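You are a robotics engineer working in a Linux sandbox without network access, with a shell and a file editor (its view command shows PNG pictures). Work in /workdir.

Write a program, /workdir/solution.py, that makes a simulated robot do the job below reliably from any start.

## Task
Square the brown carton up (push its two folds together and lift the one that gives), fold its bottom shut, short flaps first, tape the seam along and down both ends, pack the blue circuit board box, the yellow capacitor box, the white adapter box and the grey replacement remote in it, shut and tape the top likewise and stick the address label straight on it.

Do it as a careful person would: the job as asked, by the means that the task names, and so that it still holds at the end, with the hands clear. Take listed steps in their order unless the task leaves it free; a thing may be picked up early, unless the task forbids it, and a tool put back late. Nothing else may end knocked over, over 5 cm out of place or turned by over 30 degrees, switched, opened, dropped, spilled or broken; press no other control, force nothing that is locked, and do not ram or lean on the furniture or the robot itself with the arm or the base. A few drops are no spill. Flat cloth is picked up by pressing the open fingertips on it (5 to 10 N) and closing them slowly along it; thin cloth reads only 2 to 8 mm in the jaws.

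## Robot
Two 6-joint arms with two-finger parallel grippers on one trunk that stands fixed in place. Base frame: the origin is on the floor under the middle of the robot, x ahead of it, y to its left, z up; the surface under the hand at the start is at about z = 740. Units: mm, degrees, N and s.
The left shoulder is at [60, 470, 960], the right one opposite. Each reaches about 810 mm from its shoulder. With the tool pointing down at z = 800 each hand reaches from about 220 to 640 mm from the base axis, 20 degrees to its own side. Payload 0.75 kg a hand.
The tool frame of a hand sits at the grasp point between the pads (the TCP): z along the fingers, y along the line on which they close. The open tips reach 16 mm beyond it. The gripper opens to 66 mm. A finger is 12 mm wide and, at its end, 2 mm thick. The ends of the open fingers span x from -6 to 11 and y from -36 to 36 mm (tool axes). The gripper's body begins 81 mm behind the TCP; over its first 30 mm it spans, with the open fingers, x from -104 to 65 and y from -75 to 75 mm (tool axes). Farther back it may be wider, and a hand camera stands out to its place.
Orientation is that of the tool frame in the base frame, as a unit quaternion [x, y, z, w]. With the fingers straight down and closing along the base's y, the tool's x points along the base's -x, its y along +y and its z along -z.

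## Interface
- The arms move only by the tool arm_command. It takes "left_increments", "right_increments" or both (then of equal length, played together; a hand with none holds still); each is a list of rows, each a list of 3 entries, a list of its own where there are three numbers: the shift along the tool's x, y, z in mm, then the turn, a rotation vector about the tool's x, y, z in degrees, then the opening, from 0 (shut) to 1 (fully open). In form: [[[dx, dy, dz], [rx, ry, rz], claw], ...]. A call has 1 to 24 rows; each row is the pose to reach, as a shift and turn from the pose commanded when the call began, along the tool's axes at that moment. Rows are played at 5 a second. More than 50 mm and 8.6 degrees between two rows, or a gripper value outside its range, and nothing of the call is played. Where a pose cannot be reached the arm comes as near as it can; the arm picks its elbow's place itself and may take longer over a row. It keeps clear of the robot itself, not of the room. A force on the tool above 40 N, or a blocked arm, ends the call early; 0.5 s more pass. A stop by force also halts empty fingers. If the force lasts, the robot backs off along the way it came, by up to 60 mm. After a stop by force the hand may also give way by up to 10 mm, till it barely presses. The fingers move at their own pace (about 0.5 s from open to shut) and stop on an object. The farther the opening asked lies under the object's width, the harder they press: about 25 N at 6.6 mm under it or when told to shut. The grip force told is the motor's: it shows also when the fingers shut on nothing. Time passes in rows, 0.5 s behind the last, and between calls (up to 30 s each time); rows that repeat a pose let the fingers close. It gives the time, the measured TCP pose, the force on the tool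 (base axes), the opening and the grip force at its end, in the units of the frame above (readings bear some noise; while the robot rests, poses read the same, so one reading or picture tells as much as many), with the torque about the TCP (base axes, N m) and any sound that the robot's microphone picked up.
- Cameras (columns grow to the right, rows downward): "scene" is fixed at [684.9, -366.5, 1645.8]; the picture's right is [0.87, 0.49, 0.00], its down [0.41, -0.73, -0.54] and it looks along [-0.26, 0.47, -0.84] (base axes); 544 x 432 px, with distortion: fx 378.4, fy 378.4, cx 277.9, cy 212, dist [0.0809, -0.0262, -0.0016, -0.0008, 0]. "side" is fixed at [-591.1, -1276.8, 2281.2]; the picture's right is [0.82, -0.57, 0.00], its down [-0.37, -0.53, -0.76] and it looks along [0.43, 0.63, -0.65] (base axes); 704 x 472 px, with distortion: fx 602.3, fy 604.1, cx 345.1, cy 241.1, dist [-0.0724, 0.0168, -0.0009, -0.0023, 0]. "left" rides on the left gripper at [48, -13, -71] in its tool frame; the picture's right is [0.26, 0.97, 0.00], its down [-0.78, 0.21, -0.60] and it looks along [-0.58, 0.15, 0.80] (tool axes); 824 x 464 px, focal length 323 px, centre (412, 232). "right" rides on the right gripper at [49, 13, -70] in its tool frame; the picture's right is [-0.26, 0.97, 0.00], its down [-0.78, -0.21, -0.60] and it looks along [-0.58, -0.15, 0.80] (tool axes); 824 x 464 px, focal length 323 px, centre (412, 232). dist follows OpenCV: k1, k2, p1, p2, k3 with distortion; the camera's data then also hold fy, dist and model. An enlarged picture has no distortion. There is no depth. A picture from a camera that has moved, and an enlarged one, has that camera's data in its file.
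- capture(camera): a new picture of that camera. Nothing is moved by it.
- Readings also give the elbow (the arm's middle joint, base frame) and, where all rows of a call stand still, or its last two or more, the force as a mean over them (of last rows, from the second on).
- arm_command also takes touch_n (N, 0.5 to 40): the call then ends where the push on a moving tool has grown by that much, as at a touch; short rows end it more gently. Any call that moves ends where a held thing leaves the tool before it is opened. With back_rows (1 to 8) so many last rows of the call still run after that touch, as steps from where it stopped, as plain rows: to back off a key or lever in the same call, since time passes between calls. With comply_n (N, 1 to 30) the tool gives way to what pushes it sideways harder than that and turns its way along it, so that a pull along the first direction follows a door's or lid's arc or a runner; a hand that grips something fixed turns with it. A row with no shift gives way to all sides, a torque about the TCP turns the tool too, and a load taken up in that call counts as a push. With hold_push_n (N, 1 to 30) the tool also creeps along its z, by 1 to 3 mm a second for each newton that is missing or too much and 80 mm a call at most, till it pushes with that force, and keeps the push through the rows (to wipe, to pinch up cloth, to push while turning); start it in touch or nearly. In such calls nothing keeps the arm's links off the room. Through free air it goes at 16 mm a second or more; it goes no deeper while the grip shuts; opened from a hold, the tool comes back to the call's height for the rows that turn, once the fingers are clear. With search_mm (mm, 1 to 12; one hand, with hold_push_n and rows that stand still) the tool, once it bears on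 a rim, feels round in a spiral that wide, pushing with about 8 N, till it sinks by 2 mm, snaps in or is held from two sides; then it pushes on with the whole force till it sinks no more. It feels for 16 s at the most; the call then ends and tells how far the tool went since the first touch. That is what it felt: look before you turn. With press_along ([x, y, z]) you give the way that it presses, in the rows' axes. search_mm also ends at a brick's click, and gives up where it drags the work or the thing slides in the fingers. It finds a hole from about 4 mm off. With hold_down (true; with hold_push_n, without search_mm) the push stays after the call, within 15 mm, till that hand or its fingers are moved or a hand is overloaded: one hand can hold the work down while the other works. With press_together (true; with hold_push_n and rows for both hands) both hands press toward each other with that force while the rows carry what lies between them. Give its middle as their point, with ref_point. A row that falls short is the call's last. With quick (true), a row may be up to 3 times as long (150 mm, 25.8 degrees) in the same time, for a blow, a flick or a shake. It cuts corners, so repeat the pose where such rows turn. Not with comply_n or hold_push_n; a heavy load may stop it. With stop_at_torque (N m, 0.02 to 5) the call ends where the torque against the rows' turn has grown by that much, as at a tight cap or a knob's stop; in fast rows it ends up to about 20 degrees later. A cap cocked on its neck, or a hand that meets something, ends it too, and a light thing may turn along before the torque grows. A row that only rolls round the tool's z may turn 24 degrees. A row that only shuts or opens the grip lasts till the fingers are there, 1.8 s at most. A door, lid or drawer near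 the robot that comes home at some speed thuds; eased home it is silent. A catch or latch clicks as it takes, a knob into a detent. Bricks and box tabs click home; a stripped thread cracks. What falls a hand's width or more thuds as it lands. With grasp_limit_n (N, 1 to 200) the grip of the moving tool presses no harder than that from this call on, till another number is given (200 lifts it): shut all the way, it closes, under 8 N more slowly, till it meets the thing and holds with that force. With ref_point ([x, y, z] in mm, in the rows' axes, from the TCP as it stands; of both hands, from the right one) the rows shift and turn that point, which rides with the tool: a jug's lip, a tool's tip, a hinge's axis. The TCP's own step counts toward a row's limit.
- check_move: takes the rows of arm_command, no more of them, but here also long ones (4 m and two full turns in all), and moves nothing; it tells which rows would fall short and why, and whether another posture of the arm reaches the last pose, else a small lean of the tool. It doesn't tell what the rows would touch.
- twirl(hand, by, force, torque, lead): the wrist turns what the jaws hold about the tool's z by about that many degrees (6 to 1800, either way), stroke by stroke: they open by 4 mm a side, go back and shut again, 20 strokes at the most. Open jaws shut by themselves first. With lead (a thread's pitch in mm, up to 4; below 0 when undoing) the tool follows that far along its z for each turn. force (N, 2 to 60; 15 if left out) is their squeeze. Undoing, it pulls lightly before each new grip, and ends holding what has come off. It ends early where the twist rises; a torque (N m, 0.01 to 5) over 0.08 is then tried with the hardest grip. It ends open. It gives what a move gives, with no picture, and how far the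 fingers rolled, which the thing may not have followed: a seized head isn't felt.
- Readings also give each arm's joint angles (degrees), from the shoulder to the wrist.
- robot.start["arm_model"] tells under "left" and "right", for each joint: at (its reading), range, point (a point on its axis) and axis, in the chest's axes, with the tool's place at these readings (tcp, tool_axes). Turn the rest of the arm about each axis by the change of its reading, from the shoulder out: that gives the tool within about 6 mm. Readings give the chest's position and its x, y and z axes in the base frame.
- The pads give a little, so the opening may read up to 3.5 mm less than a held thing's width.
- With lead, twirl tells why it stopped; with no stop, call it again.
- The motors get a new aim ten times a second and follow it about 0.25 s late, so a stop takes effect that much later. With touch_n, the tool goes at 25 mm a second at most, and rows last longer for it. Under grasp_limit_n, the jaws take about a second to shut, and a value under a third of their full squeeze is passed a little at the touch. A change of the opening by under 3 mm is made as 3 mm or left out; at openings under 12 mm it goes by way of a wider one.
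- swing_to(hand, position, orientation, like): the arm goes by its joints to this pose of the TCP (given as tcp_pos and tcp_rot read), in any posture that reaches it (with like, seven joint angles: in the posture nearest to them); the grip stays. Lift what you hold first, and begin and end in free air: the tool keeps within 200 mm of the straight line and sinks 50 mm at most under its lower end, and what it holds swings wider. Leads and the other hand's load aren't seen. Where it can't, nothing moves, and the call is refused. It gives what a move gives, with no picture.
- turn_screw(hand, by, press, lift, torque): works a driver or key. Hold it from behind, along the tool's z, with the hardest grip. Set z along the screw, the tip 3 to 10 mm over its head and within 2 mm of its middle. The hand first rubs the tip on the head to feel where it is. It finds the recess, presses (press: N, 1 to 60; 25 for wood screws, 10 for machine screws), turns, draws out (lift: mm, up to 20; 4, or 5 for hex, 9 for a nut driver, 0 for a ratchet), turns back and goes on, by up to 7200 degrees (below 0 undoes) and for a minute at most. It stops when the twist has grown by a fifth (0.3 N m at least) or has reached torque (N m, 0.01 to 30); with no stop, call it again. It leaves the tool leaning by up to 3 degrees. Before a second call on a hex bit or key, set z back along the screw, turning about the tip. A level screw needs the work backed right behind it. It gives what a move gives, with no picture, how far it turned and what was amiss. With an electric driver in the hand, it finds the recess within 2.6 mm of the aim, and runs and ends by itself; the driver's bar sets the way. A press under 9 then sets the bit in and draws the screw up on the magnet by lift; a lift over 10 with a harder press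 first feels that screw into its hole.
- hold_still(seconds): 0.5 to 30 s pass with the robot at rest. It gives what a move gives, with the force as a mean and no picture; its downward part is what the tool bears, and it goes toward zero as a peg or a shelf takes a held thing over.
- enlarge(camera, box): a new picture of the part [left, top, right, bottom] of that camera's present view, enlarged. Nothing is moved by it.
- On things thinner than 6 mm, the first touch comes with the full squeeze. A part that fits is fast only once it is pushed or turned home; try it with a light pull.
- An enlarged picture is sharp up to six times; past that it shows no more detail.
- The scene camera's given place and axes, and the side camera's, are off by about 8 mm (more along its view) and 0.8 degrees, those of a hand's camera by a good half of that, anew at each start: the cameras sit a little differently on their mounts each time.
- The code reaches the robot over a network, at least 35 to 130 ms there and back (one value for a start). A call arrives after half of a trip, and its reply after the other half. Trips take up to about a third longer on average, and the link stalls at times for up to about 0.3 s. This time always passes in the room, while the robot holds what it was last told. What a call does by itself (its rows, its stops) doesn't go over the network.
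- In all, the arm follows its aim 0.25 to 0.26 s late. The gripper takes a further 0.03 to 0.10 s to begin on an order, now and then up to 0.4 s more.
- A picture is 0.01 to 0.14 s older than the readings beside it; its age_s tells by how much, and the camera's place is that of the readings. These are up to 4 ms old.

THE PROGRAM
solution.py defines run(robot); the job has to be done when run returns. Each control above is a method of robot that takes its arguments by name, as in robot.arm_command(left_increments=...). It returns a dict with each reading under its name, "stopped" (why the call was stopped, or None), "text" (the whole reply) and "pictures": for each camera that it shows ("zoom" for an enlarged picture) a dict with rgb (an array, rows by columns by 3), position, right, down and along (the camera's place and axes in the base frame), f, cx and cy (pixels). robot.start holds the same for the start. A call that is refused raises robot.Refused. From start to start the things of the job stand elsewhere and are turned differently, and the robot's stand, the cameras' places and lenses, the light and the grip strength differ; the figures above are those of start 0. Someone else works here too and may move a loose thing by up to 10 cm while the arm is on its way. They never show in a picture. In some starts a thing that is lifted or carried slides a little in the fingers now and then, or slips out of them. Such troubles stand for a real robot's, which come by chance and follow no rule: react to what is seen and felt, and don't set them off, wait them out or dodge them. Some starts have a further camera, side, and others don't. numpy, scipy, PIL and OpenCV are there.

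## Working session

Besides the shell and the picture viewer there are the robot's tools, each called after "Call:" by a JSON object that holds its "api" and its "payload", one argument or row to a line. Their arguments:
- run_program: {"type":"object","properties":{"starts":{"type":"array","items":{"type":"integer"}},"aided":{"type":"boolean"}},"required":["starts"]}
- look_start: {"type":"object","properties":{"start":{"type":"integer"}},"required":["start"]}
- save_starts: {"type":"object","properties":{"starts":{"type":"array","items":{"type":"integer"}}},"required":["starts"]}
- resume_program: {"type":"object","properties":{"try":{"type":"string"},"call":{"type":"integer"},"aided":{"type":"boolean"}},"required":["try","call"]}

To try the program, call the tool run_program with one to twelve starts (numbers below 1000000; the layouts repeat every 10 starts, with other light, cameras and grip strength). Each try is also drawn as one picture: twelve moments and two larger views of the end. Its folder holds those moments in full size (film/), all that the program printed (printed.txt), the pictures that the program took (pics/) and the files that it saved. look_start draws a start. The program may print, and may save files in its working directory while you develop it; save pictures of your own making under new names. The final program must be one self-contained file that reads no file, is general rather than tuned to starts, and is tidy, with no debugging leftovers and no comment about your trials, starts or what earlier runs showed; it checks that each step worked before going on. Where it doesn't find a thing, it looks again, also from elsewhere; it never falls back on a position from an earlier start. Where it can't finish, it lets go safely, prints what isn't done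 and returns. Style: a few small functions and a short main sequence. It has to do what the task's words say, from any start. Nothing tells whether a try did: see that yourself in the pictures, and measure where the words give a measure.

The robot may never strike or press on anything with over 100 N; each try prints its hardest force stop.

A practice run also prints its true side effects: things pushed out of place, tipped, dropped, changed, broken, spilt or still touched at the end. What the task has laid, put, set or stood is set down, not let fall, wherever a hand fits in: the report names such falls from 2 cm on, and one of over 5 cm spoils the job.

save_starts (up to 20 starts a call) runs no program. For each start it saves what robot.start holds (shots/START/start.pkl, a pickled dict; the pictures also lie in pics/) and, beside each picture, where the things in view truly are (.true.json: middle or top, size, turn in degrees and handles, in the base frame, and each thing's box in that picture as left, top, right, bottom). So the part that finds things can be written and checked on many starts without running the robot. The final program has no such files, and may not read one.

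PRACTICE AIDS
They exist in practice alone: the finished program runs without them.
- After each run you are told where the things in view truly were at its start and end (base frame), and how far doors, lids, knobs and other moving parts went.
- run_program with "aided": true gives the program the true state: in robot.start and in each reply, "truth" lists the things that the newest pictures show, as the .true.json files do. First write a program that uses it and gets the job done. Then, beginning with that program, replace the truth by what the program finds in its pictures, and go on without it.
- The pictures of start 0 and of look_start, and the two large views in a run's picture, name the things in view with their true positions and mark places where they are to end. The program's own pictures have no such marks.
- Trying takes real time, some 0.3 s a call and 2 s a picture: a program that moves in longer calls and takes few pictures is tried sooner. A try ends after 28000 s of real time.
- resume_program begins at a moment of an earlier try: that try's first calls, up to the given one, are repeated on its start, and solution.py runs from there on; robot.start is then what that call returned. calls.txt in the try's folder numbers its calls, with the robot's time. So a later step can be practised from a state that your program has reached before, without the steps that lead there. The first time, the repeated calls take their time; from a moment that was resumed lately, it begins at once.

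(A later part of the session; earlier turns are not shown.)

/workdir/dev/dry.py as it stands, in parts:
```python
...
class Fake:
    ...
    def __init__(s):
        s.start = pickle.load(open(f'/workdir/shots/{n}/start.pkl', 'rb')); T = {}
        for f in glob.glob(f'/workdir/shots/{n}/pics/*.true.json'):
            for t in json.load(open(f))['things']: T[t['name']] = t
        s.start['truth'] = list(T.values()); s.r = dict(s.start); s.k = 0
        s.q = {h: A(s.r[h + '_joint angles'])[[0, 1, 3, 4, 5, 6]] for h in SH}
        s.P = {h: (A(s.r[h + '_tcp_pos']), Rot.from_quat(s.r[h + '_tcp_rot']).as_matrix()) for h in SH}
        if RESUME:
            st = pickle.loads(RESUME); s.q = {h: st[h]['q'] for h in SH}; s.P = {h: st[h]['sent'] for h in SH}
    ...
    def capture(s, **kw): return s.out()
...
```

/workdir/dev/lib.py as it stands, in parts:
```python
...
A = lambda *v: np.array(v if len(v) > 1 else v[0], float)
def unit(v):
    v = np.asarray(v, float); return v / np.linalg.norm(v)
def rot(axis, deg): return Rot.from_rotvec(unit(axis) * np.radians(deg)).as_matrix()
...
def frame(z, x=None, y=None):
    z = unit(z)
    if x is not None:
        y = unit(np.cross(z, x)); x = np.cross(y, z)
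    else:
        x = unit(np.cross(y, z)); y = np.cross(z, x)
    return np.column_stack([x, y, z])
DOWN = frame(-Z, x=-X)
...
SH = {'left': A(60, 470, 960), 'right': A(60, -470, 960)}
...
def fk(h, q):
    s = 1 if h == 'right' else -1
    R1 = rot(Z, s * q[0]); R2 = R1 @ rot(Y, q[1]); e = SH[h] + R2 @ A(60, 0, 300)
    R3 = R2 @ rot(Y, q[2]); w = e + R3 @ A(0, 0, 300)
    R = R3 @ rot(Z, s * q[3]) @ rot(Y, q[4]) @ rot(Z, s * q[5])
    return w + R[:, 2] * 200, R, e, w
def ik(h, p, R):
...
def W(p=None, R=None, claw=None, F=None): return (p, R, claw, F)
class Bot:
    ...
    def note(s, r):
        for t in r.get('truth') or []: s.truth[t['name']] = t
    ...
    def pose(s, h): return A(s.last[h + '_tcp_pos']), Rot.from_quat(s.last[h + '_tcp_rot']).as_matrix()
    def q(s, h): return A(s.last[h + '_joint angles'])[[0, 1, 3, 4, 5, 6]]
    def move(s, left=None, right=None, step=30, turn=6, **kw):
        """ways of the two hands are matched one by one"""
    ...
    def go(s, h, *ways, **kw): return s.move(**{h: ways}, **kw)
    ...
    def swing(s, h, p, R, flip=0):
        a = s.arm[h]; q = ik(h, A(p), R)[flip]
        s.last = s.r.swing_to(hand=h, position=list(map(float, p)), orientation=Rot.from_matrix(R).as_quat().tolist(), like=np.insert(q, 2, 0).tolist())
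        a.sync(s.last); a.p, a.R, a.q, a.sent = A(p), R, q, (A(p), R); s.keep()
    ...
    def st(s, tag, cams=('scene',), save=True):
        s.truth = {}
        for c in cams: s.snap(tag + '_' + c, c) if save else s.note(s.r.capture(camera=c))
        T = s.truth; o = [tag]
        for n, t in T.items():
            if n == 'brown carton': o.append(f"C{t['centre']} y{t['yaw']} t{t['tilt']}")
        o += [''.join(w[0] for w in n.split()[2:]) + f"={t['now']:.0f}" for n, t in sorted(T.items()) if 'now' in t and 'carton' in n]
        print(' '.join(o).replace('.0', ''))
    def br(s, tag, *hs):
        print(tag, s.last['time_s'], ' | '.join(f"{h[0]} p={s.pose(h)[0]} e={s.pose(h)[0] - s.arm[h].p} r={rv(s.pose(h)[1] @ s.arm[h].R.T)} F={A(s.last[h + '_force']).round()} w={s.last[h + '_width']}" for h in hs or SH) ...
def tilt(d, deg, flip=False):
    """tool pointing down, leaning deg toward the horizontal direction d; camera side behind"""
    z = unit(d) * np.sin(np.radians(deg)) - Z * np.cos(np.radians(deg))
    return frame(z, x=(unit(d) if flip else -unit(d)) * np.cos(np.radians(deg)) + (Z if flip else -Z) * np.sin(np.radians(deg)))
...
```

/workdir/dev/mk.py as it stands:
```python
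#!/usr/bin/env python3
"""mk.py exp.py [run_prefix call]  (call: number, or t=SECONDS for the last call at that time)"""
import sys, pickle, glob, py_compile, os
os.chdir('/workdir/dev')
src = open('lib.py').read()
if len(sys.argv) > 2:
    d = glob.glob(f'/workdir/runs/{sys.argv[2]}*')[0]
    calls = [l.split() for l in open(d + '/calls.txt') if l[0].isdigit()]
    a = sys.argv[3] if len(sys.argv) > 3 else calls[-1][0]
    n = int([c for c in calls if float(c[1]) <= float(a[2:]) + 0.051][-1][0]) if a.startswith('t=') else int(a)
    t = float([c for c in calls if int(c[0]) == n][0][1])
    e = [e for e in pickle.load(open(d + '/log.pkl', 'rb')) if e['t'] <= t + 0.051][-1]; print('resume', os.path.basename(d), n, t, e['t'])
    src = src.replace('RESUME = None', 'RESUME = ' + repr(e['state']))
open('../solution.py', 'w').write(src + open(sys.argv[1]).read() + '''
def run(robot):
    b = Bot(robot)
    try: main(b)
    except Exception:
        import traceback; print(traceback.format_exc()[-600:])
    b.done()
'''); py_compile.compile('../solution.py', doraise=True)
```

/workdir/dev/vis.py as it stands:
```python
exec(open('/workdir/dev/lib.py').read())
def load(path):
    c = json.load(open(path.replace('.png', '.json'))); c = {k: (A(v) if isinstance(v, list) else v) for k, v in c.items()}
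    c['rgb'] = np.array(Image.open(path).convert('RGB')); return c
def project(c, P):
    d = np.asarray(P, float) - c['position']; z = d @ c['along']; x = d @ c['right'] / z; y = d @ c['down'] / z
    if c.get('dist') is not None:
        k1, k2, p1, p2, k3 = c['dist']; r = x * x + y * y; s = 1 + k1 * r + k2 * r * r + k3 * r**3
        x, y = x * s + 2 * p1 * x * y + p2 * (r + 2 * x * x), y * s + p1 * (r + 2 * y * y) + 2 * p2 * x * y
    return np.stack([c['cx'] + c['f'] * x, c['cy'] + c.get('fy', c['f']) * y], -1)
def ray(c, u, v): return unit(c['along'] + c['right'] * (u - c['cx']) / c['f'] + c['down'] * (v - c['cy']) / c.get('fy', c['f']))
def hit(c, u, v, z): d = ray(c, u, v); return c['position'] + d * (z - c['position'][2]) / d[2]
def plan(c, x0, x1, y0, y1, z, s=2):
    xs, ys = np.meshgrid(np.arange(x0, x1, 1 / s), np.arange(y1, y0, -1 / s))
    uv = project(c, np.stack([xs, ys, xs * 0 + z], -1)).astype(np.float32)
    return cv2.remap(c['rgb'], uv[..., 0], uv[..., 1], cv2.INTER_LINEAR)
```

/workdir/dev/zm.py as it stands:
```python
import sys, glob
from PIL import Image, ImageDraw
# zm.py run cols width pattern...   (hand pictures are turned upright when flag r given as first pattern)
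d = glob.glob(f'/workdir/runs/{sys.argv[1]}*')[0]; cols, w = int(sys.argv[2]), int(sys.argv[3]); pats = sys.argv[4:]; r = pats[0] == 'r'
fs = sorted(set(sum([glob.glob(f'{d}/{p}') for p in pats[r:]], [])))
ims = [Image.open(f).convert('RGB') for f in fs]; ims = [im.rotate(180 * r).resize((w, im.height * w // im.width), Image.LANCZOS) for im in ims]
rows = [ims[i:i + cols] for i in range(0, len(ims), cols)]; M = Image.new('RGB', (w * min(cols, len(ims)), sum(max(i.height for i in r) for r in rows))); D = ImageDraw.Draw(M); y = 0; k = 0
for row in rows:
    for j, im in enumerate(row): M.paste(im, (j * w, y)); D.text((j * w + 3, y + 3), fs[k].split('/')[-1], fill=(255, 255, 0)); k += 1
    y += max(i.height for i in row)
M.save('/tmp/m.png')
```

Call:
{"api": "run_program", "payload": {
  "starts": [3],
  "aided": true
}}

```text
start 3: the program ran to its end; ended at 66 s after 74 calls; force stops 0; side effects: so carton left is still touched; so gun is still touched; picture: runs/021_start3/film.png
truly, at the start (base frame, mm): brown carton middle [421.0, 206.0, 742.0], turned -83.0 degrees; blue circuit board box middle [353.0, 543.0, 753.0], turned 30.0 degrees; brown carton inside top [376.0, 201.0, 818.0], turned -83.0 degrees; yellow capacitor box middle [340.0, 414.0, 755.0], turned -103.0 degrees; white adapter box middle [496.0, 416.0, 757.0], turned -49.0 degrees; grey replacement remote middle [451.0, -303.0, 749.0], turned -15.0 degrees; address label middle [614.0, 496.0, 815.0], turned -73.0 degrees; brown carton back bottom flap middle [350.0, 47.0, 751.0], turned to 0.0 degrees (shut 90.0, open 0.0); brown carton back wall middle [438.0, 58.0, 751.0], turned to 178.0 degrees (shut 90.0, open 0.0); brown carton right wall middle [442.0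, 23.0, 744.0], turned to 2.0 degrees (shut 90.0, open 0.0); brown carton front bottom flap middle [332.0, 196.0, 742.0], turned to 0.0 degrees (shut 90.0, open 0.0); brown carton left bottom flap middle [332.0, 231.0, 748.0], turned to 0.0 degrees (shut 90.0, open 0.0); red tape gun middle [466.0, -152.0, 769.0], turned 0.0 degrees; brown carton back top flap middle [526.0, 68.0, 751.0], turned to 0.0 degrees (shut 90.0, open 0.0); brown carton left wall middle [417.0, 241.0, 748.0], turned to 2.0 degrees (shut 90.0, open 0.0); brown carton front top flap middle [509.0, 217.0, 742.0], turned to 0.0 degrees (shut 90.0, open 0.0)
truly, at the end (base frame, mm): blue circuit board box middle [353.0, 543.0, 753.0], turned 30.0 degrees; brown carton inside top [381.0, 61.0, 818.0], turned -85.0 degrees; yellow capacitor box middle [340.0, 414.0, 755.0], turned -103.0 degrees; white adapter box middle [496.0, 416.0, 757.0], turned -49.0 degrees; grey replacement remote middle [451.0, -303.0, 749.0], turned -15.0 degrees; address label middle [614.0, 496.0, 815.0], turned -73.0 degrees; brown carton left wall middle [422.0, 100.0, 748.0], turned to 2.0 degrees (shut 90.0, open 0.0); red tape gun middle [430.0, -124.0, 931.0], turned 13.0 degrees; brown carton left bottom flap middle [338.0, 92.0, 748.0], turned to 0.0 degrees (shut 90.0, open 0.0); brown carton left top flap middle [507.0, 108.0, 748.0], turned to 0.0 degrees (shut 90.0, open 0.0); brown carton front bottom flap middle [337.0, 57.0, 742.0], turned to 0.1 degrees (shut 90.0, open 0.0); brown carton front top flap middle [514.0, 74.0, 742.0], turned to 0.2 degrees (shut 90.0, open 0.0); brown carton back wall middle [440.0, -84.0, 751.0], turned to 178.0 degrees (shut 90.0, open 0.0); brown carton back bottom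 flap middle [351.0, -92.0, 751.0], turned to 0.0 degrees (shut 90.0, open 0.0); brown carton back top flap middle [528.0, -75.0, 751.0], turned to 0.3 degrees (shut 90.0, open 0.0); brown carton right wall middle [443.0, -119.0, 744.0], turned to 2.0 degrees (shut 90.0, open 0.0)
truly, parts that move: brown carton back bottom flap turns from 90 (shut) to 0 (open) degrees: 0 at the start, 0 to 0 on the way, 0 at the end; brown carton back wall turns from 90 (shut) to 0 (open) degrees: 178 at the start, 178 to 178 on the way, 178 at the end; brown carton right wall turns from 90 (shut) to 0 (open) degrees: 2 at the start, 2 to 2 on the way, 2 at the end; brown carton front bottom flap turns from 90 (shut) to 0 (open) degrees: 0 at the start, 0 to 0.1 on the way, 0.1 at the end; brown carton left bottom flap turns from 90 (shut) to 0 (open) degrees: 0 at the start, 0 to 0 on the way, 0 at the end; brown carton back top flap turns from 90 (shut) to 0 (open) degrees: 0 at the start, 0 to 0.4 on the way, 0.3 at the end; brown carton left wall turns from 90 (shut) to 0 (open) degrees: 2 at the start, 2 to 2 on the way, 2 at the end; brown carton front top flap turns from 90 (shut) to 0 (open) degrees: 0 at the start, 0 to 0.2 on the way, 0.2 at the end
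s C[421, 206, 742] y-83 t0 bbf=0 btf=0 bw=178 fbf=0 ftf=0 lbf=0 lw=2 rw=2
up0 [473.0, -107.0, 961.0] -87.0 77 [804.0, 1118.0] tool c [-36.9  21.3  23.6] F [-8.8 -5.  -7. ] w 22.2 []
up [453.0, -133.0, 979.0] 26.0 90 [814.0, 1144.0] tool c [-44.7  28.3  18.7] F [ 9.7  5.3 -5.1] w 21.9 []
drag C[426, 68, 742] y-85 t0 bbf=0 btf=0 bw=178 fbf=0 ftf=0 lbf=0 ltf=0 lw=2
pre [481.0, -65.0, 959.0] 28.0 91 [793.0, 1125.0] tool c [-42.9  28.4  19.7] F [-9.8 -5.1 -5.9] w 21.9 []
lev [482.0, -63.0, 940.0] 26.0 90 [775.0, 1106.0] tool c [-43.6  28.   20.1] F [ 2.2  0.1 -0.4] w 21.9 []
down [481.0, -65.0, 914.0] 25.0 90 [749.0, 1080.0] tool c [-44.8  28.6  19.8] F [-2.4 -1.3  5.9] w 21.9 []
mid [423.0, -101.0, 915.0] 22.0 89 [748.0, 1081.0] tool c [-45.9  28.2  19.4] F [8.1 4.5 1.7] w 21.9 []
pre [436.0, -107.0, 937.0] 22.0 90 [785.0, 1089.0] tool c [-57.1  25.   15.6] F [ 4.9  2.9 -3.7] w 21.9 []
lev [437.0, -107.0, 922.0] 22.0 90 [770.0, 1073.0] tool c [-56.8  25.2  16.1] F [1.2 1.2 0.7] w 21.9 []
down [435.0, -109.0, 897.0] 22.0 89 [747.0, 1048.0] tool c [-58.6  23.4  16.1] F [-0.3  0.2  7.2] w 21.9 []
mid [376.0, -143.0, 897.0] 21.0 88 [747.0, 1047.0] tool c [-59.   22.1  16.8] F [ 6.7  3.9 -0.8] w 21.9 []
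pre [500.0, -83.0, 956.0] 31.0 91 [792.0, 1120.0] tool c [-39.9  26.   20.6] F [-12.1  -6.5  -5.7] w 21.9 []
lev [500.0, -82.0, 937.0] 27.0 91 [774.0, 1101.0] tool c [-40.5  24.9  20.9] F [ 2.7 -0.3 -0.6] w 21.9 []
down [497.0, -81.0, 913.0] 21.0 89 [750.0, 1076.0] tool c [-41.1  25.4  19.4] F [ 7.5  3.9 20.1] w 21.6 []
mid [441.0, -118.0, 913.0] 13.0 87 [749.0, 1078.0] tool c [-43.4  25.7  20.2] F [ 8.8  4.6 11.2] w 21.6 []
```

```bash
cd /workdir/dev; python3 zm.py 021 4 320 r '*_n.png' '*_d.png' '*_u.png'
```

```text
(no output)
```

View /tmp/m.png

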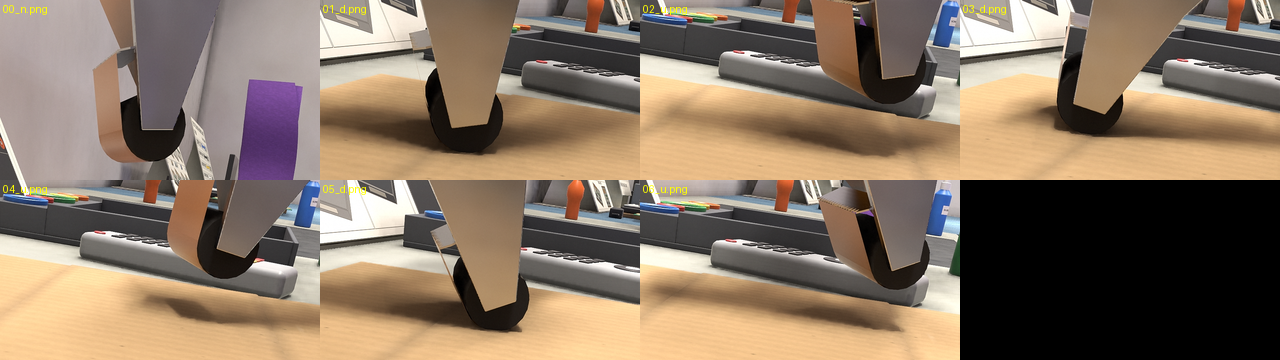

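```bash
cd /workdir
python3 - <<'E'
exec(open('/workdir/dev/vis.py').read())
ims=[]
for n in (0,3):
    c=load(f'/workdir/shots/{n}/pics/000_scene.png')
    for z in (833,):
        p=plan(c,-100,400,-300,700,z,0.5).copy()
        for x in range(0,400,100): cv2.line(p,(int((x+100)*.5),0),(int((x+100)*.5),500),(0,255,0),1)
        ims.append(p)
Image.fromarray(np.hstack(ims)).save('/tmp/m.png')
E
ls shots/0/pics
```

```text
000_left.json
000_left.png
000_left.true.json
000_right.json
000_right.png
000_right.true.json
000_scene.json
000_scene.png
000_scene.true.json
000_side.json
000_side.png
000_side.true.json
```

View /tmp/m.png

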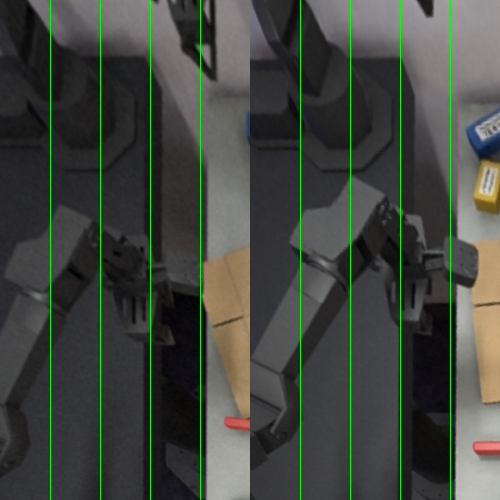

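```bash
cd /workdir/dev; cat > s2.py <<'E'
exec(open('/workdir/dev/lib.py').read())
def GG(az, be): return rot(Z, az - 90) @ np.column_stack([-Z, X, -Y]) @ rot(Z, be)
def ev(c, az, T, top, gx=-178, be1=52):
    Rg = rot(Y, -T) @ DOWN; pg = A(gx, 31, -4); d = -GG(az, 0)[:, 1]
    P = [(-122, -50, 0), (-122, -20, 0), (-122, 5, 8), (-100, 12, 15), (-50, 12, 22), (0, 12, 30), (50, 12, 40), (110, 12, be1), (122, 0, be1), (122, -60, be1), (122, -70, be1 - 25)]
    Q = []
    for s, z, be in P:
        G = GG(az, be); q = ik('right', A(*c, top + z) + d * s + G @ pg, G @ Rg)
        if not q: return None
        Q.append(q[0])
    Q = A(Q); D = [np.linalg.norm(fk('right', q)[3] - SH['right']) for q in Q]
    return max(D), Q[:, 4].min(), min(map(margin, Q)), np.abs(np.diff(Q, axis=0)).max(), D[1], D[-2]
for top in (920, 845):
  for T in (42, 33, 15):
    for y in (100, 50, 0):
        o = []
        for x in (340, 380, 420):
            R = [(r, az) for az in range(0, 150, 5) for r in [ev((x, y), az, T, top)] if r]
            if R: r, az = min(R, key=lambda v: v[0][0]); o.append(f'x{x} az{az} D{r[0]:.0f} j5 {r[1]:.0f} m{r[2]:.0f} dq{r[3]:.0f}')
        print(top, 'T', T, 'y', y, ' | '.join(o))
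E
python3 s2.py
```

```text
920 T 42 y 100 x340 az70 D591 j5 47 m1 dq346
920 T 42 y 50 x340 az70 D560 j5 40 m4 dq342 | x380 az65 D571 j5 43 m2 dq344 | x420 az60 D596 j5 47 m0 dq347
920 T 42 y 0 x340 az65 D526 j5 38 m-3 dq341 | x380 az65 D545 j5 38 m5 dq340 | x420 az60 D559 j5 41 m2 dq343
920 T 33 y 100 x340 az70 D565 j5 31 m3 dq340 | x380 az65 D585 j5 34 m0 dq343 | x420 az65 D603 j5 36 m-1 dq343
920 T 33 y 50 x340 az70 D534 j5 25 m7 dq332 | x380 az65 D545 j5 28 m3 dq336 | x420 az60 D566 j5 31 m-1 dq341
920 T 33 y 0 x340 az65 D496 j5 24 m-4 dq332 | x380 az65 D519 j5 24 m9 dq328 | x420 az60 D532 j5 26 m4 dq333
920 T 15 y 100 x340 az70 D523 j5 2 m34 dq197 | x380 az65 D534 j5 3 m6 dq289 | x420 az65 D562 j5 6 m29 dq259
920 T 15 y 50 x340 az65 D489 j5 4 m27 dq240 | x380 az65 D503 j5 3 m37 dq230 | x420 az60 D515 j5 1 m20 dq264
920 T 15 y 0 x340 az65 D445 j5 6 m14 dq284 | x380 az60 D466 j5 4 m1 dq271 | x420 az60 D490 j5 5 m41 dq247
845 T 42 y 100 x340 az70 D571 j5 33 m-5 dq341 | x380 az70 D590 j5 34 m4 dq340 | x420 az65 D602 j5 39 m2 dq344
845 T 42 y 50 x340 az70 D531 j5 27 m-4 dq335 | x380 az65 D549 j5 30 m-4 dq337 | x420 az65 D573 j5 31 m3 dq337
845 T 42 y 0 x340 az70 D501 j5 23 m0 dq327 | x380 az65 D514 j5 25 m-3 dq332 | x420 az60 D529 j5 28 m-4 dq334
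845 T 33 y 100 x340 az70 D542 j5 18 m-2 dq325 | x380 az70 D567 j5 19 m7 dq325 | x420 az65 D579 j5 23 m2 dq333
845 T 33 y 50 x340 az70 D507 j5 13 m-4 dq312 | x380 az65 D520 j5 15 m1 dq317 | x420 az65 D549 j5 16 m6 dq320
845 T 33 y 0 x340 az65 D477 j5 12 m18 dq291 | x380 az65 D491 j5 11 m-4 dq312 | x420 az60 D505 j5 13 m0 dq311
845 T 15 y 100 x340 az70 D503 j5 12 m5 dq315 | x380 az65 D521 j5 9 m-2 dq297 | x420 az65 D544 j5 7 m21 dq294
845 T 15 y 50 x340 az70 D471 j5 17 m14 dq319 | x380 az65 D483 j5 14 m6 dq318 | x420 az60 D501 j5 12 m-5 dq319
845 T 15 y 0 x340 az65 D426 j5 20 m1 dq324 | x380 az60 D451 j5 18 m-4 dq318 | x420 az60 D469 j5 16 m10 dq319
```

```bash
cd /workdir/dev; cat > lay.py <<'E'
exec(open('/workdir/dev/lib.py').read())
import glob
def truth(n):
    T={}
    for f in glob.glob(f'/workdir/shots/{n}/pics/*.true.json'):
        for t in json.load(open(f))['things']: T[t['name']]=t
    return T
def rect(img,c,l,w,yaw,col):
    u=rot(Z,yaw)@X; v=np.cross(Z,u); P=[A(c)+u*l/2*a+v*w/2*b for a,b in ((1,1),(1,-1),(-1,-1),(-1,1))]
    cv2.polylines(img,[np.int32([[(620-p[1])*.25,(760-p[0])*.25] for p in P])],True,col,1)
if __name__=='__main__':
  ims=[]
  for n in range(10):
    T={**truth(n+10),**truth(n)}; t=T.get('brown carton'); im=np.zeros((150,256,3),np.uint8)
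    if not t:
        t=dict(T['brown carton inside']); u=rot(Z,t['yaw']+180)@X; t['centre']=A(t['top'])+np.cross(u,Z)*45
    c=A(t['centre']); u=rot(Z,t['yaw']+180)@X; v=np.cross(u,Z)
    rect(im,c-u*75,370,251,t['yaw'],(255,180,80))
    for k,col in (('blue circuit board box',(80,80,255)),('yellow capacitor box',(255,255,0)),('white adapter box',(255,255,255)),('grey replacement remote',(150,150,150)),('red tape gun',(255,0,0)),('label feeder',(0,255,0))):
        if k in T: rect(im,T[k]['centre'],*T[k]['size'][:2],T[k]['yaw'],col)
    cv2.line(im,(0,142),(256,142),(90,90,90)); cv2.putText(im,str(n),(2,12),0,.4,(255,255,255)); ims.append(im)
    f=c-u*260-v*15; f[2]=756; w=f-tilt(u,6)[:,2]*200
    print(n,c[:2],t['yaw'],'rfold',f[:2],'reach',round(np.linalg.norm(w-SH['right'])),'gun',T.get('red tape gun',{}).get('centre'),T.get('red tape gun',{}).get('yaw'))
  Image.fromarray(np.vstack([np.hstack(ims[:5]),np.hstack(ims[5:])])).save('/tmp/m.png')
E
python3 lay.py
```

```text
0 [383. 173.] -71.0 rfold [453.5 -77.7] reach 547 gun [474.0, -123.0, 769.0] -7.0
1 [434. 219.] -74.0 rfold [491.2 -35.1] reach 603 gun [497.0, -148.0, 769.0] 11.0
2 [502. 225.] -111.0 rfold [394.8 -12.4] reach 547 gun [502.0, -151.0, 769.0] 0.0
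3 [421. 206.] -83.0 rfold [437.8 -53.9] reach 549 gun [466.0, -152.0, 769.0] 0.0
4 [346. 217.] -85.0 rfold [353.7 -43.3] reach 502 gun [414.0, -108.0, 769.0] -6.0
5 [492. 212.] -87.0 rfold [490.6 -48.4] reach 589 gun [462.0, -117.0, 769.0] 9.0
6 [522. 225.] -96.0 rfold [479.9 -32. ] reach 590 gun [512.0, -129.0, 769.0] -13.0
7 [452. 243.] -83.0 rfold [468.8 -16.9] reach 597 gun [439.0, -129.0, 769.0] -5.0
8 [412. 220.] -91.0 rfold [392.5 -39.7] reach 527 gun [442.0, -138.0, 769.0] 0.0
9 [502. 215.] -90.0 rfold [487. -45.] reach 588 gun [511.0, -140.0, 769.0] 0.0
```

View /tmp/m.png

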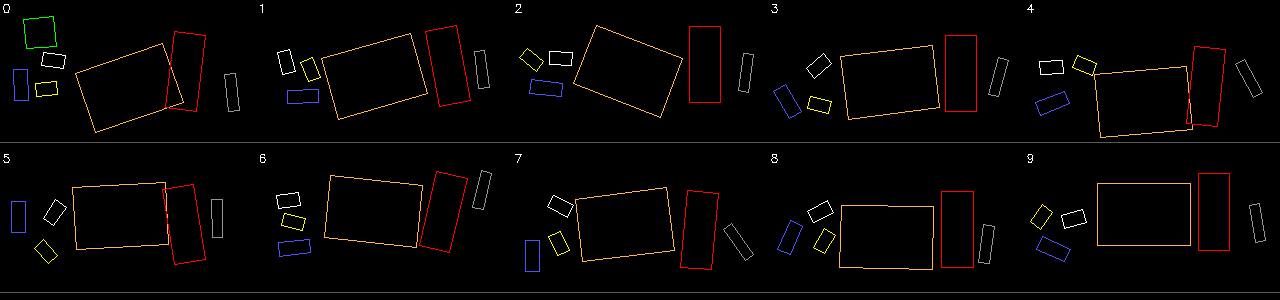

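```bash
cd /workdir/dev
cat > steps.py <<'E'
GRIP_R = rot(Y, -38) @ rot(Z, 180) @ DOWN; GRIP_P = A(-195, 31, -4)
def gun_at(O, G, F=None, Rg=GRIP_R): return W(O + G @ GRIP_P, G @ Rg, None, F)
def GG(az, be): return rot(Z, az - 90) @ np.column_stack([-Z, X, -Y]) @ rot(Z, be)
def gun(b, tag):
    b.truth = {}
    for c in ('left', 'right', 'scene'): b.note(b.r.capture(camera=c))
    t = b.truth.get('red tape gun'); p, R = b.pose('right')
    if t: print(tag, t['centre'], t['yaw'], t['tilt'], t['foot_top_z'], 'tool c', R.T @ (A(t['centre']) - p), 'F', A(b.last['right_force']), 'w', b.last['right_width'], [v for n, v in b.truth.items() if 'tape' in n and 'gun' not in n])
def take_gun(b, O, yaw):
    p, R = gun_at(O, rot(Z, yaw))[:2]
    b.swing('right', p - R[:, 2] * 60 + Z * 80, R); b.go('right', W(p - R[:, 2] * 10 + Z * 50, claw=0.8), W(p), step=15); b.go('right', W(claw=0)); b.R.load = Z * 5
PARK = A(165, -135, 862); PARK_YAW = 25
def park_gun(b):
    b.st('s', ('scene', 'right'), False); t = b.truth['red tape gun']
    G = rot(Z, t['yaw']); O = A(t['centre']) - G @ A(-141.5, 50.5, 0); b.mem['gun'] = (O, t['yaw'])
    take_gun(b, O, t['yaw'])
    b.go('right', gun_at(O + Z * 30, G), step=8); b.go('right', gun_at(O + Z * 160, G), step=20); gun(b, 'lift')
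    G = rot(Z, PARK_YAW); b.go('right', gun_at(PARK + Z * 60, G), step=25); gun(b, 'over')
    b.R.load = Z * 0; b.go('right', gun_at(PARK - Z * 2, G, -Z * 3), step=6); gun(b, 'down')
    b.go('right', W(claw=0.8)); b.go('right', W(b.R.p + Z * 100), step=20); gun(b, 'parked')
    b.swing('right', A(330, -230, 950), tilt(Y, 6))
def carton(b):
    b.st('c', ('scene', 'left', 'right'), False); t = b.truth['brown carton']; c = A(t['centre']); c[2] = 740
    return c, rot(Z, t['yaw'] + 180) @ X
def drag(b):
    c, u = carton(b); R = tilt(-u, 10)
    b.swing('left', c + Z * 130, R); b.go('left', W(c + Z * 40, claw=1)); b.go('left', W(c + Z * 24, F=-Z * 12), step=8)
    b.go('left', W(A(445, 130, 764), tilt(-Y, 10), F=-Z * 12), step=15, turn=3); b.go('left', W(A(445, 130, 770)), W(A(445, 240, 880)))
TIP = A(-6, 0, 16)
def open_carton(b):
    c, u = carton(b)
    def lp(t, back, F): R = tilt(-u, t); return W(c + u * (110 + back) + Z * 12 * np.sin(np.radians(t)) - R @ TIP, R, 0.8, F)
    def rp(t, at, F): R = tilt(u, t); return W(at - R @ TIP, R, 0.8, F)
    f = c - u * 260 + Z * 1; up = lambda w, z: W(w[0] + Z * z, w[1], w[2])
    l, r = lp(15, 10, -Z * 4), rp(6, f - u * 10, -Z * 4)
    b.move([up(l, 60), up(l, 15)], [up(r, 60), up(r, 15)]); b.move([l], [r], step=6); b.br('dn')
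    b.move([lp(15, 0, -u * 20 - Z * 3)], [rp(6, f, u * 20 - Z * 2)], step=4); b.br('push')
    b.go('right', rp(6, f + Z * 45 + u * 5, u * 20), step=5); b.br('lift'); b.st('lift', ('scene', 'right'), False)
    L, R = [], []
    for a in range(21, 88, 3):
        P = np.interp(a, (20, 45), (12, 4)); r = np.radians(a); at = c - u * 110 + 150 * (-u * np.cos(r) + Z * np.sin(r)) - Z * 10 + Z * 3
        L.append(lp(np.interp(a, (20, 75), (15, 38)), 0, -u * P - Z * 3)); R.append(rp(6 + 0.45 * (a - 18), at, u * P))
    b.move(L, R); b.br('up'); b.st('up', ('scene', 'right'), False)
    b.move([W(L[-1][0], L[-1][1], 0.8, -Z * 2)], [W(w[0], w[1]) for w in R[::-1][:-4]])
    b.move([W(b.L.p + u * 15 + Z * 10), W(b.L.p + u * 30 + Z * 150)], [W(b.R.p - u * 40), W(b.R.p - u * 90 + Z * 120)]); b.st('rel', ('scene', 'right'))
def stand_up(b):
    c, u = carton(b); v = np.cross(u, Z); a = np.radians(b.truth['brown carton left wall']['now']); h = 150 * np.sin(a)
    g = c - u * 150 * np.cos(a) + u * 30 - v * 95 + Z * (h + 3)
    def hand(u, pitch): v = np.cross(u, Z); return frame(v * np.cos(np.radians(pitch)) - Z * np.sin(np.radians(pitch)), x=u)
    R = hand(u, 20); b.swing('left', g - v * 70 + Z * 100, R); b.go('left', W(g - v * 60 + Z * 22, claw=1), W(g + Z * 5), step=15); b.go('left', W(claw=0)); b.br('pinch', 'left'); b.st('pinch', ('scene', 'left'))
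    u1 = rot(Z, 75) @ X; v1 = np.cross(u1, Z); g1 = A(410, 60, 740) + u1 * (30 - 75 * np.cos(a)) + v1 * h / 2; ways = []
    for th in range(10, 91, 10):
        k = th / 90; r = np.radians(th); p = g + (g1 - g) * k; p[2] = 740 + 224 * np.sin(r) + h * np.cos(r) + 8
        ways.append(W(p, hand(unit(u + (u1 - u) * k), 20 + th * 70 / 90)))
    b.go('left', *ways); b.st('hang'); b.go('left', W(g1 + Z * 220), step=4); b.st('set'); b.go('left', W(claw=0.8)); b.go('left', W(g1 + Z * 300)); b.st('stood', ('scene', 'left')); print(b.truth['brown carton'], b.truth['brown carton left wall'])
E
cat > e6.py <<'E'
def main(b):
    park_gun(b); drag(b); open_carton(b); stand_up(b)
E
sed -i "s|src + open(sys.argv\[1\])|src + open('steps.py').read() + open(sys.argv[1])|" mk.py; ./mk.py e6.py; ./dry.py 3
```

```text
  !! call 20 right to [432.7  76.5 906.9] reach 584 j5min 62 margin 17 q [ 48.  53.  42.  31.  62. -59.]
  !! call 21 right to [431.6  83.9 907.4] reach 586 j5min 61 margin 16 q [ 48.  54.  41.  32.  61. -59.]
  !! call 22 right to [452.1 -38.2 834.9] reach 586 j5min 62 margin 16 q [ 44.  49.  57.  11.  66. -56.]
  File "<string>", line 219, in run
  File "<string>", line 215, in main
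  File "<string>", line 213, in stand_up
  File "<string>", line 110, in go
  File "<string>", line 92, in move
  File "<string>", line 61, in order
Exception: UNREACHABLE left [400.9  15.9 972. ] z=[ 0. -0. -1.] []
dry done 26 calls 42.2 s
```

```bash
cd /workdir/dev; python3 - <<'E'
s=open('steps.py').read()
s='''def fake(b, name, **kw):
    if type(b.r).__name__ == 'Fake':
        for t in b.r.r['truth']:
            if t['name'] == name: t.update(kw)
'''+s
s=s.replace("W(A(445, 240, 880)))\n","W(A(445, 240, 880)))\n    fake(b, 'brown carton', centre=[445, 130, 742], yaw=-90)\n")
s=s.replace("def stand_up(b):\n","def stand_up(b):\n    fake(b, 'brown carton left wall', now=38)\n")
s=s.replace("+ u * 30 - v * 95","+ u * 55 - v * 95").replace("A(410, 60, 740) + u1 * (30 -","A(370, 110, 740) + u1 * (55 -")
open('steps.py','w').write(s)
E
./mk.py e6.py; ./dry.py 3
```

```text
  !! call 30 left to [ 414.    94.7 1048.1] reach 588 j5min 92 margin 22 q [ 47.  36.  39.   0. 104. -58.]
dry done 30 calls 45.0 s
```

Call:
{"api": "run_program", "payload": {
  "starts": [3],
  "aided": true
}}

```text
start 3: the program ran to its end; ended at 70 s after 65 calls; force stops 0; side effects: so gun is still touched; picture: runs/022_start3/film.png
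truly, at the start (base frame, mm): brown carton middle [421.0, 206.0, 742.0], turned -83.0 degrees; blue circuit board box middle [353.0, 543.0, 753.0], turned 30.0 degrees; brown carton inside top [376.0, 201.0, 818.0], turned -83.0 degrees; yellow capacitor box middle [340.0, 414.0, 755.0], turned -103.0 degrees; white adapter box middle [496.0, 416.0, 757.0], turned -49.0 degrees; grey replacement remote middle [451.0, -303.0, 749.0], turned -15.0 degrees; address label middle [614.0, 496.0, 815.0], turned -73.0 degrees; brown carton back bottom flap middle [350.0, 47.0, 751.0], turned to 0.0 degrees (shut 90.0, open 0.0); brown carton back wall middle [438.0, 58.0, 751.0], turned to 178.0 degrees (shut 90.0, open 0.0); brown carton right wall middle [442.0, 23.0, 744.0], turned to 2.0 degrees (shut 90.0, open 0.0); brown carton front bottom flap middle [332.0, 196.0, 742.0], turned to 0.0 degrees (shut 90.0, open 0.0); brown carton left bottom flap middle [332.0, 231.0, 748.0], turned to 0.0 degrees (shut 90.0, open 0.0); red tape gun middle [466.0, -152.0, 769.0], turned 0.0 degrees; brown carton back top flap middle [526.0, 68.0, 751.0], turned to 0.0 degrees (shut 90.0, open 0.0); brown carton left wall middle [417.0, 241.0, 748.0], turned to 2.0 degrees (shut 90.0, open 0.0); brown carton front top flap middle [509.0, 217.0, 742.0], turned to 0.0 degrees (shut 90.0, open 0.0)
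truly, at the end (base frame, mm): brown carton middle [342.0, 179.0, 866.0], turned -103.0 degrees; blue circuit board box middle [353.0, 543.0, 753.0], turned 30.0 degrees; brown carton inside top [416.0, 161.0, 911.0], turned -103.0 degrees; yellow capacitor box middle [340.0, 414.0, 755.0], turned -103.0 degrees; white adapter box middle [496.0, 416.0, 757.0], turned -49.0 degrees; grey replacement remote middle [451.0, -303.0, 749.0], turned -15.0 degrees; address label middle [614.0, 496.0, 815.0], turned -73.0 degrees; brown carton back bottom flap middle [391.0, 35.0, 955.0], turned to 1.2 degrees (shut 90.0, open 0.0); brown carton front bottom flap middle [342.0, 179.0, 955.0], turned to 0.1 degrees (shut 90.0, open 0.0); brown carton right bottom flap middle [340.0, -1.0, 951.0], turned to 0.0 degrees (shut 90.0, open 0.0); brown carton left bottom flap middle [393.0, 215.0, 951.0], turned to 0.0 degrees (shut 90.0, open 0.0); brown carton back wall middle [392.0, 35.0, 866.0], turned to 148.9 degrees (shut 90.0, open 0.0); brown carton right wall middle [340.0, -1.0, 866.0], turned to 31.1 degrees (shut 90.0, open 0.0); brown carton left wall middle [393.0, 215.0, 866.0], turned to 31.1 degrees (shut 90.0, open 0.0); brown carton back top flap middle [392.0, 35.0, 778.0], turned to 0.3 degrees (shut 90.0, open 0.0); brown carton right top flap middle [341.0, -1.0, 782.0], turned to 0.8 degrees (shut 90.0, open 0.0)
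truly, parts that move: brown carton back bottom flap turns from 90 (shut) to 0 (open) degrees: 0 at the start, -10.1 to 1.2 on the way, 1.2 at the end; brown carton back wall turns from 90 (shut) to 0 (open) degrees: 178 at the start, 93.7 to 178 on the way, 148.9 at the end; brown carton right wall turns from 90 (shut) to 0 (open) degrees: 2 at the start, 2 to 86.3 on the way, 31.1 at the end; brown carton front bottom flap turns from 90 (shut) to 0 (open) degrees: 0 at the start, 0 to 0.1 on the way, 0.1 at the end; brown carton left bottom flap turns from 90 (shut) to 0 (open) degrees: 0 at the start, 0 to 0 on the way, 0 at the end; brown carton back top flap turns from 90 (shut) to 0 (open) degrees: 0 at the start, 0 to 0.3 on the way, 0.3 at the end; brown carton left wall turns from 90 (shut) to 0 (open) degrees: 2 at the start, 2 to 86.3 on the way, 31.1 at the end; brown carton front top flap turns from 90 (shut) to 0 (open) degrees: 0 at the start, 0 to 2.2 on the way, 2.2 at the end
s C[421, 206, 742] y-83 t0 bbf=0 btf=0 bw=178 fbf=0 ftf=0 lbf=0 lw=2 rw=2
lift [471.0, -159.0, 910.0] -1.0 19 [829.0, 991.0] tool c [ 38.4 -13.6  46. ] F [  0.7  -0.1 -10. ] w 21.6 []
over [19.0, -155.0, 902.0] 21.0 16 [830.0, 973.0] tool c [ 30.8 -13.   43.8] F [ 6.3 -5.3 -2.8] w 21.6 []
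down [15.0, -159.0, 861.0] 21.0 1 [829.0, 893.0] tool c [ 40.9 -10.5  30.3] F [-3.4 -2.5 14.7] w 21.6 []
parked [15.0, -158.0, 862.0] 21.0 0 [833.0, 891.0] tool c [-17.3 -12.7 104. ] F [ 0.5  0.9 -6.1] w 52.8 []
c C[421, 206, 742] y-83 t0 bbf=0 bw=178 fbf=0 lbf=0 lw=2 rbf=-0 rw=2
c C[450, 139, 742] y-88 t0 bbf=0 bw=178 fbf=0 ftf=0 lbf=0 ltf=0 lw=2 rbf=0
dn 35.5 l p=[445.3 270.4 757.5] e=[-0.2  1.5  0.5] r=[-0.  -0.1 -0. ] F=[1. 1. 8.] w=53.1 | r p=[ 456.9 -141.3  753.3] e=[-2.8 -2.8 -3. ] r=[-0.5  0.4 -0.3] F=[-2. -2.  6.] w=52.8
push 37.2 l p=[445.2 258.8 758. ] e=[-0.6 -0.1  1. ] r=[ 0.5 -0.6 -2.2] F=[-8. 24.  6.] w=53.1 | r p=[ 457.  -127.8  757. ] e=[-2.3  0.7  0.7] r=[-0.2 -0.2  1.9] F=[ -9. -29.   2.] w=52.5
lift 39.8 l p=[446.  258.5 758.2] e=[ 0.2 -0.4  1.2] r=[ 0.4 -0.7 -2.3] F=[-9. 26.  7.] w=53.1 | r p=[ 459.3 -124.4  799.7] e=[ 0.1 -0.9 -1.6] r=[-1.  -0.2  2.3] F=[ -0. -24.  -3.] w=52.5
lift C[453, 142, 754] y-88 t7 bbf=0 bw=178 fbf=0 lbf=0 ltf=0 lw=2 rbf=0 rtf=0 rw=2
up 46.2 l p=[447.7 264.9 759.3] e=[2.  1.4 3. ] r=[ 0.1 -0.5 -0.1] F=[0. 5. 8.] w=52.8 | r p=[451.9   7.6 895.3] e=[-2.7  0.8  3.4] r=[ 0.2 -0.6  0.5] F=[ -8. -12.   1.] w=52.5
up C[455, 143, 745] y-88 t1 bbf=0 bw=94 fbf=0 lbf=0 ltf=0 lw=86 rbf=0 rtf=0 rw=86
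rel C[453, 143, 742] y-89 t0 bw=150 fbf=0 ftf=1 lbf=0 ltf=0 lw=30 rbf=0 rtf=0 rw=30
c C[453, 143, 742] y-89 t0 btf=0 bw=150 fbf=0 ftf=1 lbf=0 ltf=0 lw=30 rbf=0 rtf=0 rw=30
pinch 61.1 l p=[359.1  66.  825.2] e=[-0.2 -1.   1.3] r=[ 0.5  0.1 -0.3] F=[-1.  4.  4.] w=3.0
pinch C[447, 156, 755] y-89 t7 bbf=-10 btf=0 bw=164 fbf=0 ftf=2 lbf=0 lw=16 rbf=0 rtf=1 rw=16
hang C[355, 181, 867] y-103 t87 bbf=-2 btf=0 bw=154 fbf=0 lbf=0 lw=26 rbf=0 rtf=1 rw=26
set C[342, 178, 867] y-103 t90 bbf=1 btf=0 bw=149 fbf=0 lbf=0 lw=31 rbf=0 rtf=1 rw=31
stood C[342, 179, 866] y-103 t90 bbf=1 btf=0 bw=149 fbf=0 lbf=0 lw=31 rbf=0 rtf=1 rw=31
{'name': 'brown carton', 'centre': [342.0, 179.0, 866.0], 'size': [220.0, 101.0, 4.0], 'yaw': -103.0, 'tilt': 90, 'foot_top_z': [816.0, 917.0]} {'name': 'brown carton left wall', 'centre': [393.0, 215.0, 866.0], 'moves': 'turns', 'axis': [0.0, 0.0, 1.0], 'pivot': [415.0, 143.0, 866.0], 'now': 31.1, 'shut_open': [90.0, 0.0]}
```

```bash
cd /workdir/dev; ls ../runs/022*/; python3 zm.py 022 3 420 '*rel_scene.png' '*pinch_scene.png' '*hang_scene.png' '*stood_scene.png' '*stood_left.png' '*pinch_left.png'
```

```text
00_rel_scene.png
01_rel_right.png
02_pinch_scene.png
03_pinch_left.png
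04_hang_scene.png
05_set_scene.png
06_stood_scene.png
07_stood_left.png
calls.txt
film
film.png
log.pkl
pics
printed.txt
solution.py
```

View /tmp/m.png

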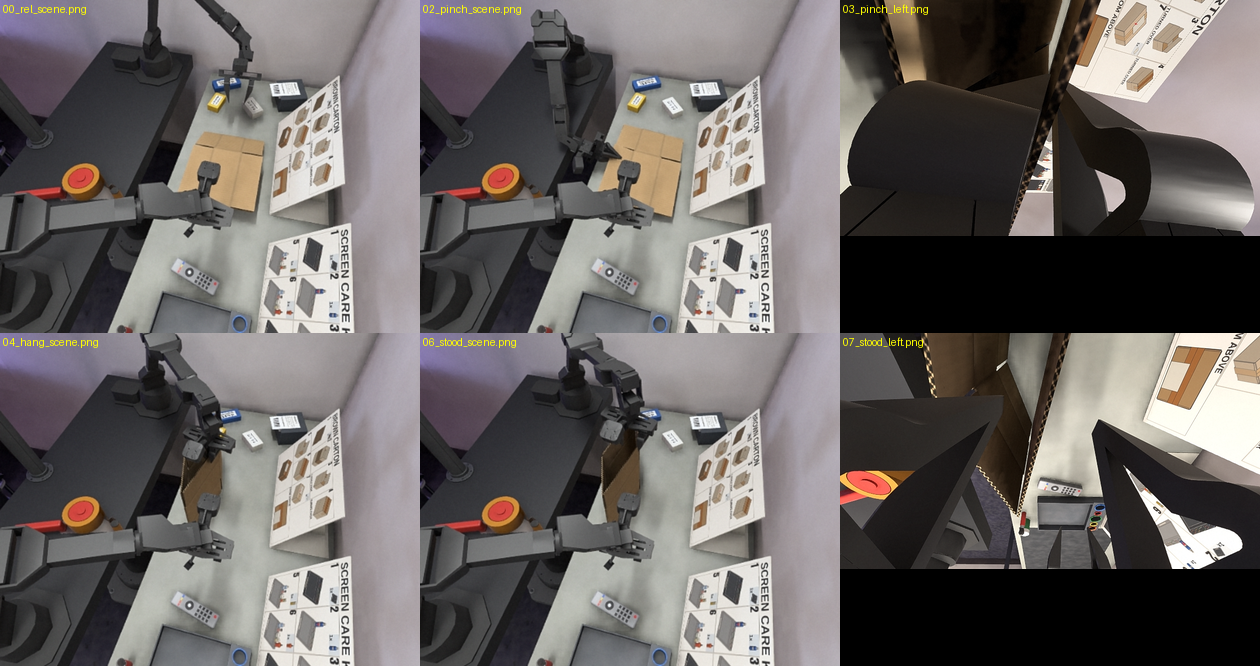

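```bash
cd /workdir/dev; cat >> steps.py <<'E'
def standing(b, tag='c', save=False):
    """centre, u (right->left), w (front->back), angle of the standing carton"""
    b.st(tag, ('scene', 'left', 'right'), save); t = b.truth['brown carton']; u = rot(Z, t['yaw'] + 180) @ X
    a = next((180 - v['now'] if 'back' in n else v['now']) for n, v in b.truth.items() if n.endswith('wall')); n = np.cross(u, Z) * np.sign(t['centre'][2] - 830)
    w = -u * np.cos(np.radians(a)) + n * np.sin(np.radians(a)); c = A(t['centre']) + w * 75; c[2] = 0
    return c, u, w, a
def diag(a): return np.sqrt(220**2 + 150**2 + 2 * 220 * 150 * np.cos(np.radians(a)))
def squeeze(b, to=143):
    fake(b, 'brown carton', centre=[342, 179, 866], yaw=-103); fake(b, 'brown carton left wall', now=31); fake(b, 'brown carton back wall', now=149); fake(b, 'brown carton right wall', now=31)
    c, u, w, a0 = standing(b); d = unit(220 * u - 150 * w); H = 18
    def ends(c, d, a, back=0):
        r = diag(a) / 2 - H / np.tan(np.radians(a / 2)) + 16 + back
        return [W(c + d * s * r + Z * 872, tilt(-d * s, 75), 2 * H / 66) for s in (1, -1)]
    l, r = ends(c, d, a0, 80); b.go('left', W(b.L.p + A(0, 200, 0)))
    b.swing('left', l[0] + Z * 60, l[1]); b.swing('right', r[0] + Z * 30, r[1]); b.move([W(l[0], l[1], 1)], [W(r[0], r[1], 1)])
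    l, r = ends(c, d, a0, 15); b.move([W(l[0], l[1], 0.9)], [W(r[0], r[1], 0.9)], step=15); b.st('in')
    c1 = A(440, 50, 0)
    for lo, hi in ((a0, 60), (60, 90), (90, 120), (120, to)):
        L, R = zip(*[ends(c + (c1 - c) * np.clip((a - a0) / (90 - a0), 0, 1), d, a) for a in np.linspace(lo, hi, 9)[1:]])
        b.move(L, R); b.br(f'a{hi}'); b.st(f'a{hi}')
    L, R = zip(*[ends(c1, d, a) for a in np.linspace(to, 80, 12)[1:]], ends(c1, d, 80, 50)); b.move(L, R); print(standing(b, 'sq', True))
    b.r.hold_still(seconds=20); print(standing(b, 'sq2'))
E
cat > e6.py <<'E'
def main(b):
    squeeze(b)
E
./mk.py e6.py 022; ./dry.py 3
```

```text
resume 022_start3 65 70.2 69.9

dry done 10 calls 15.4 s
```

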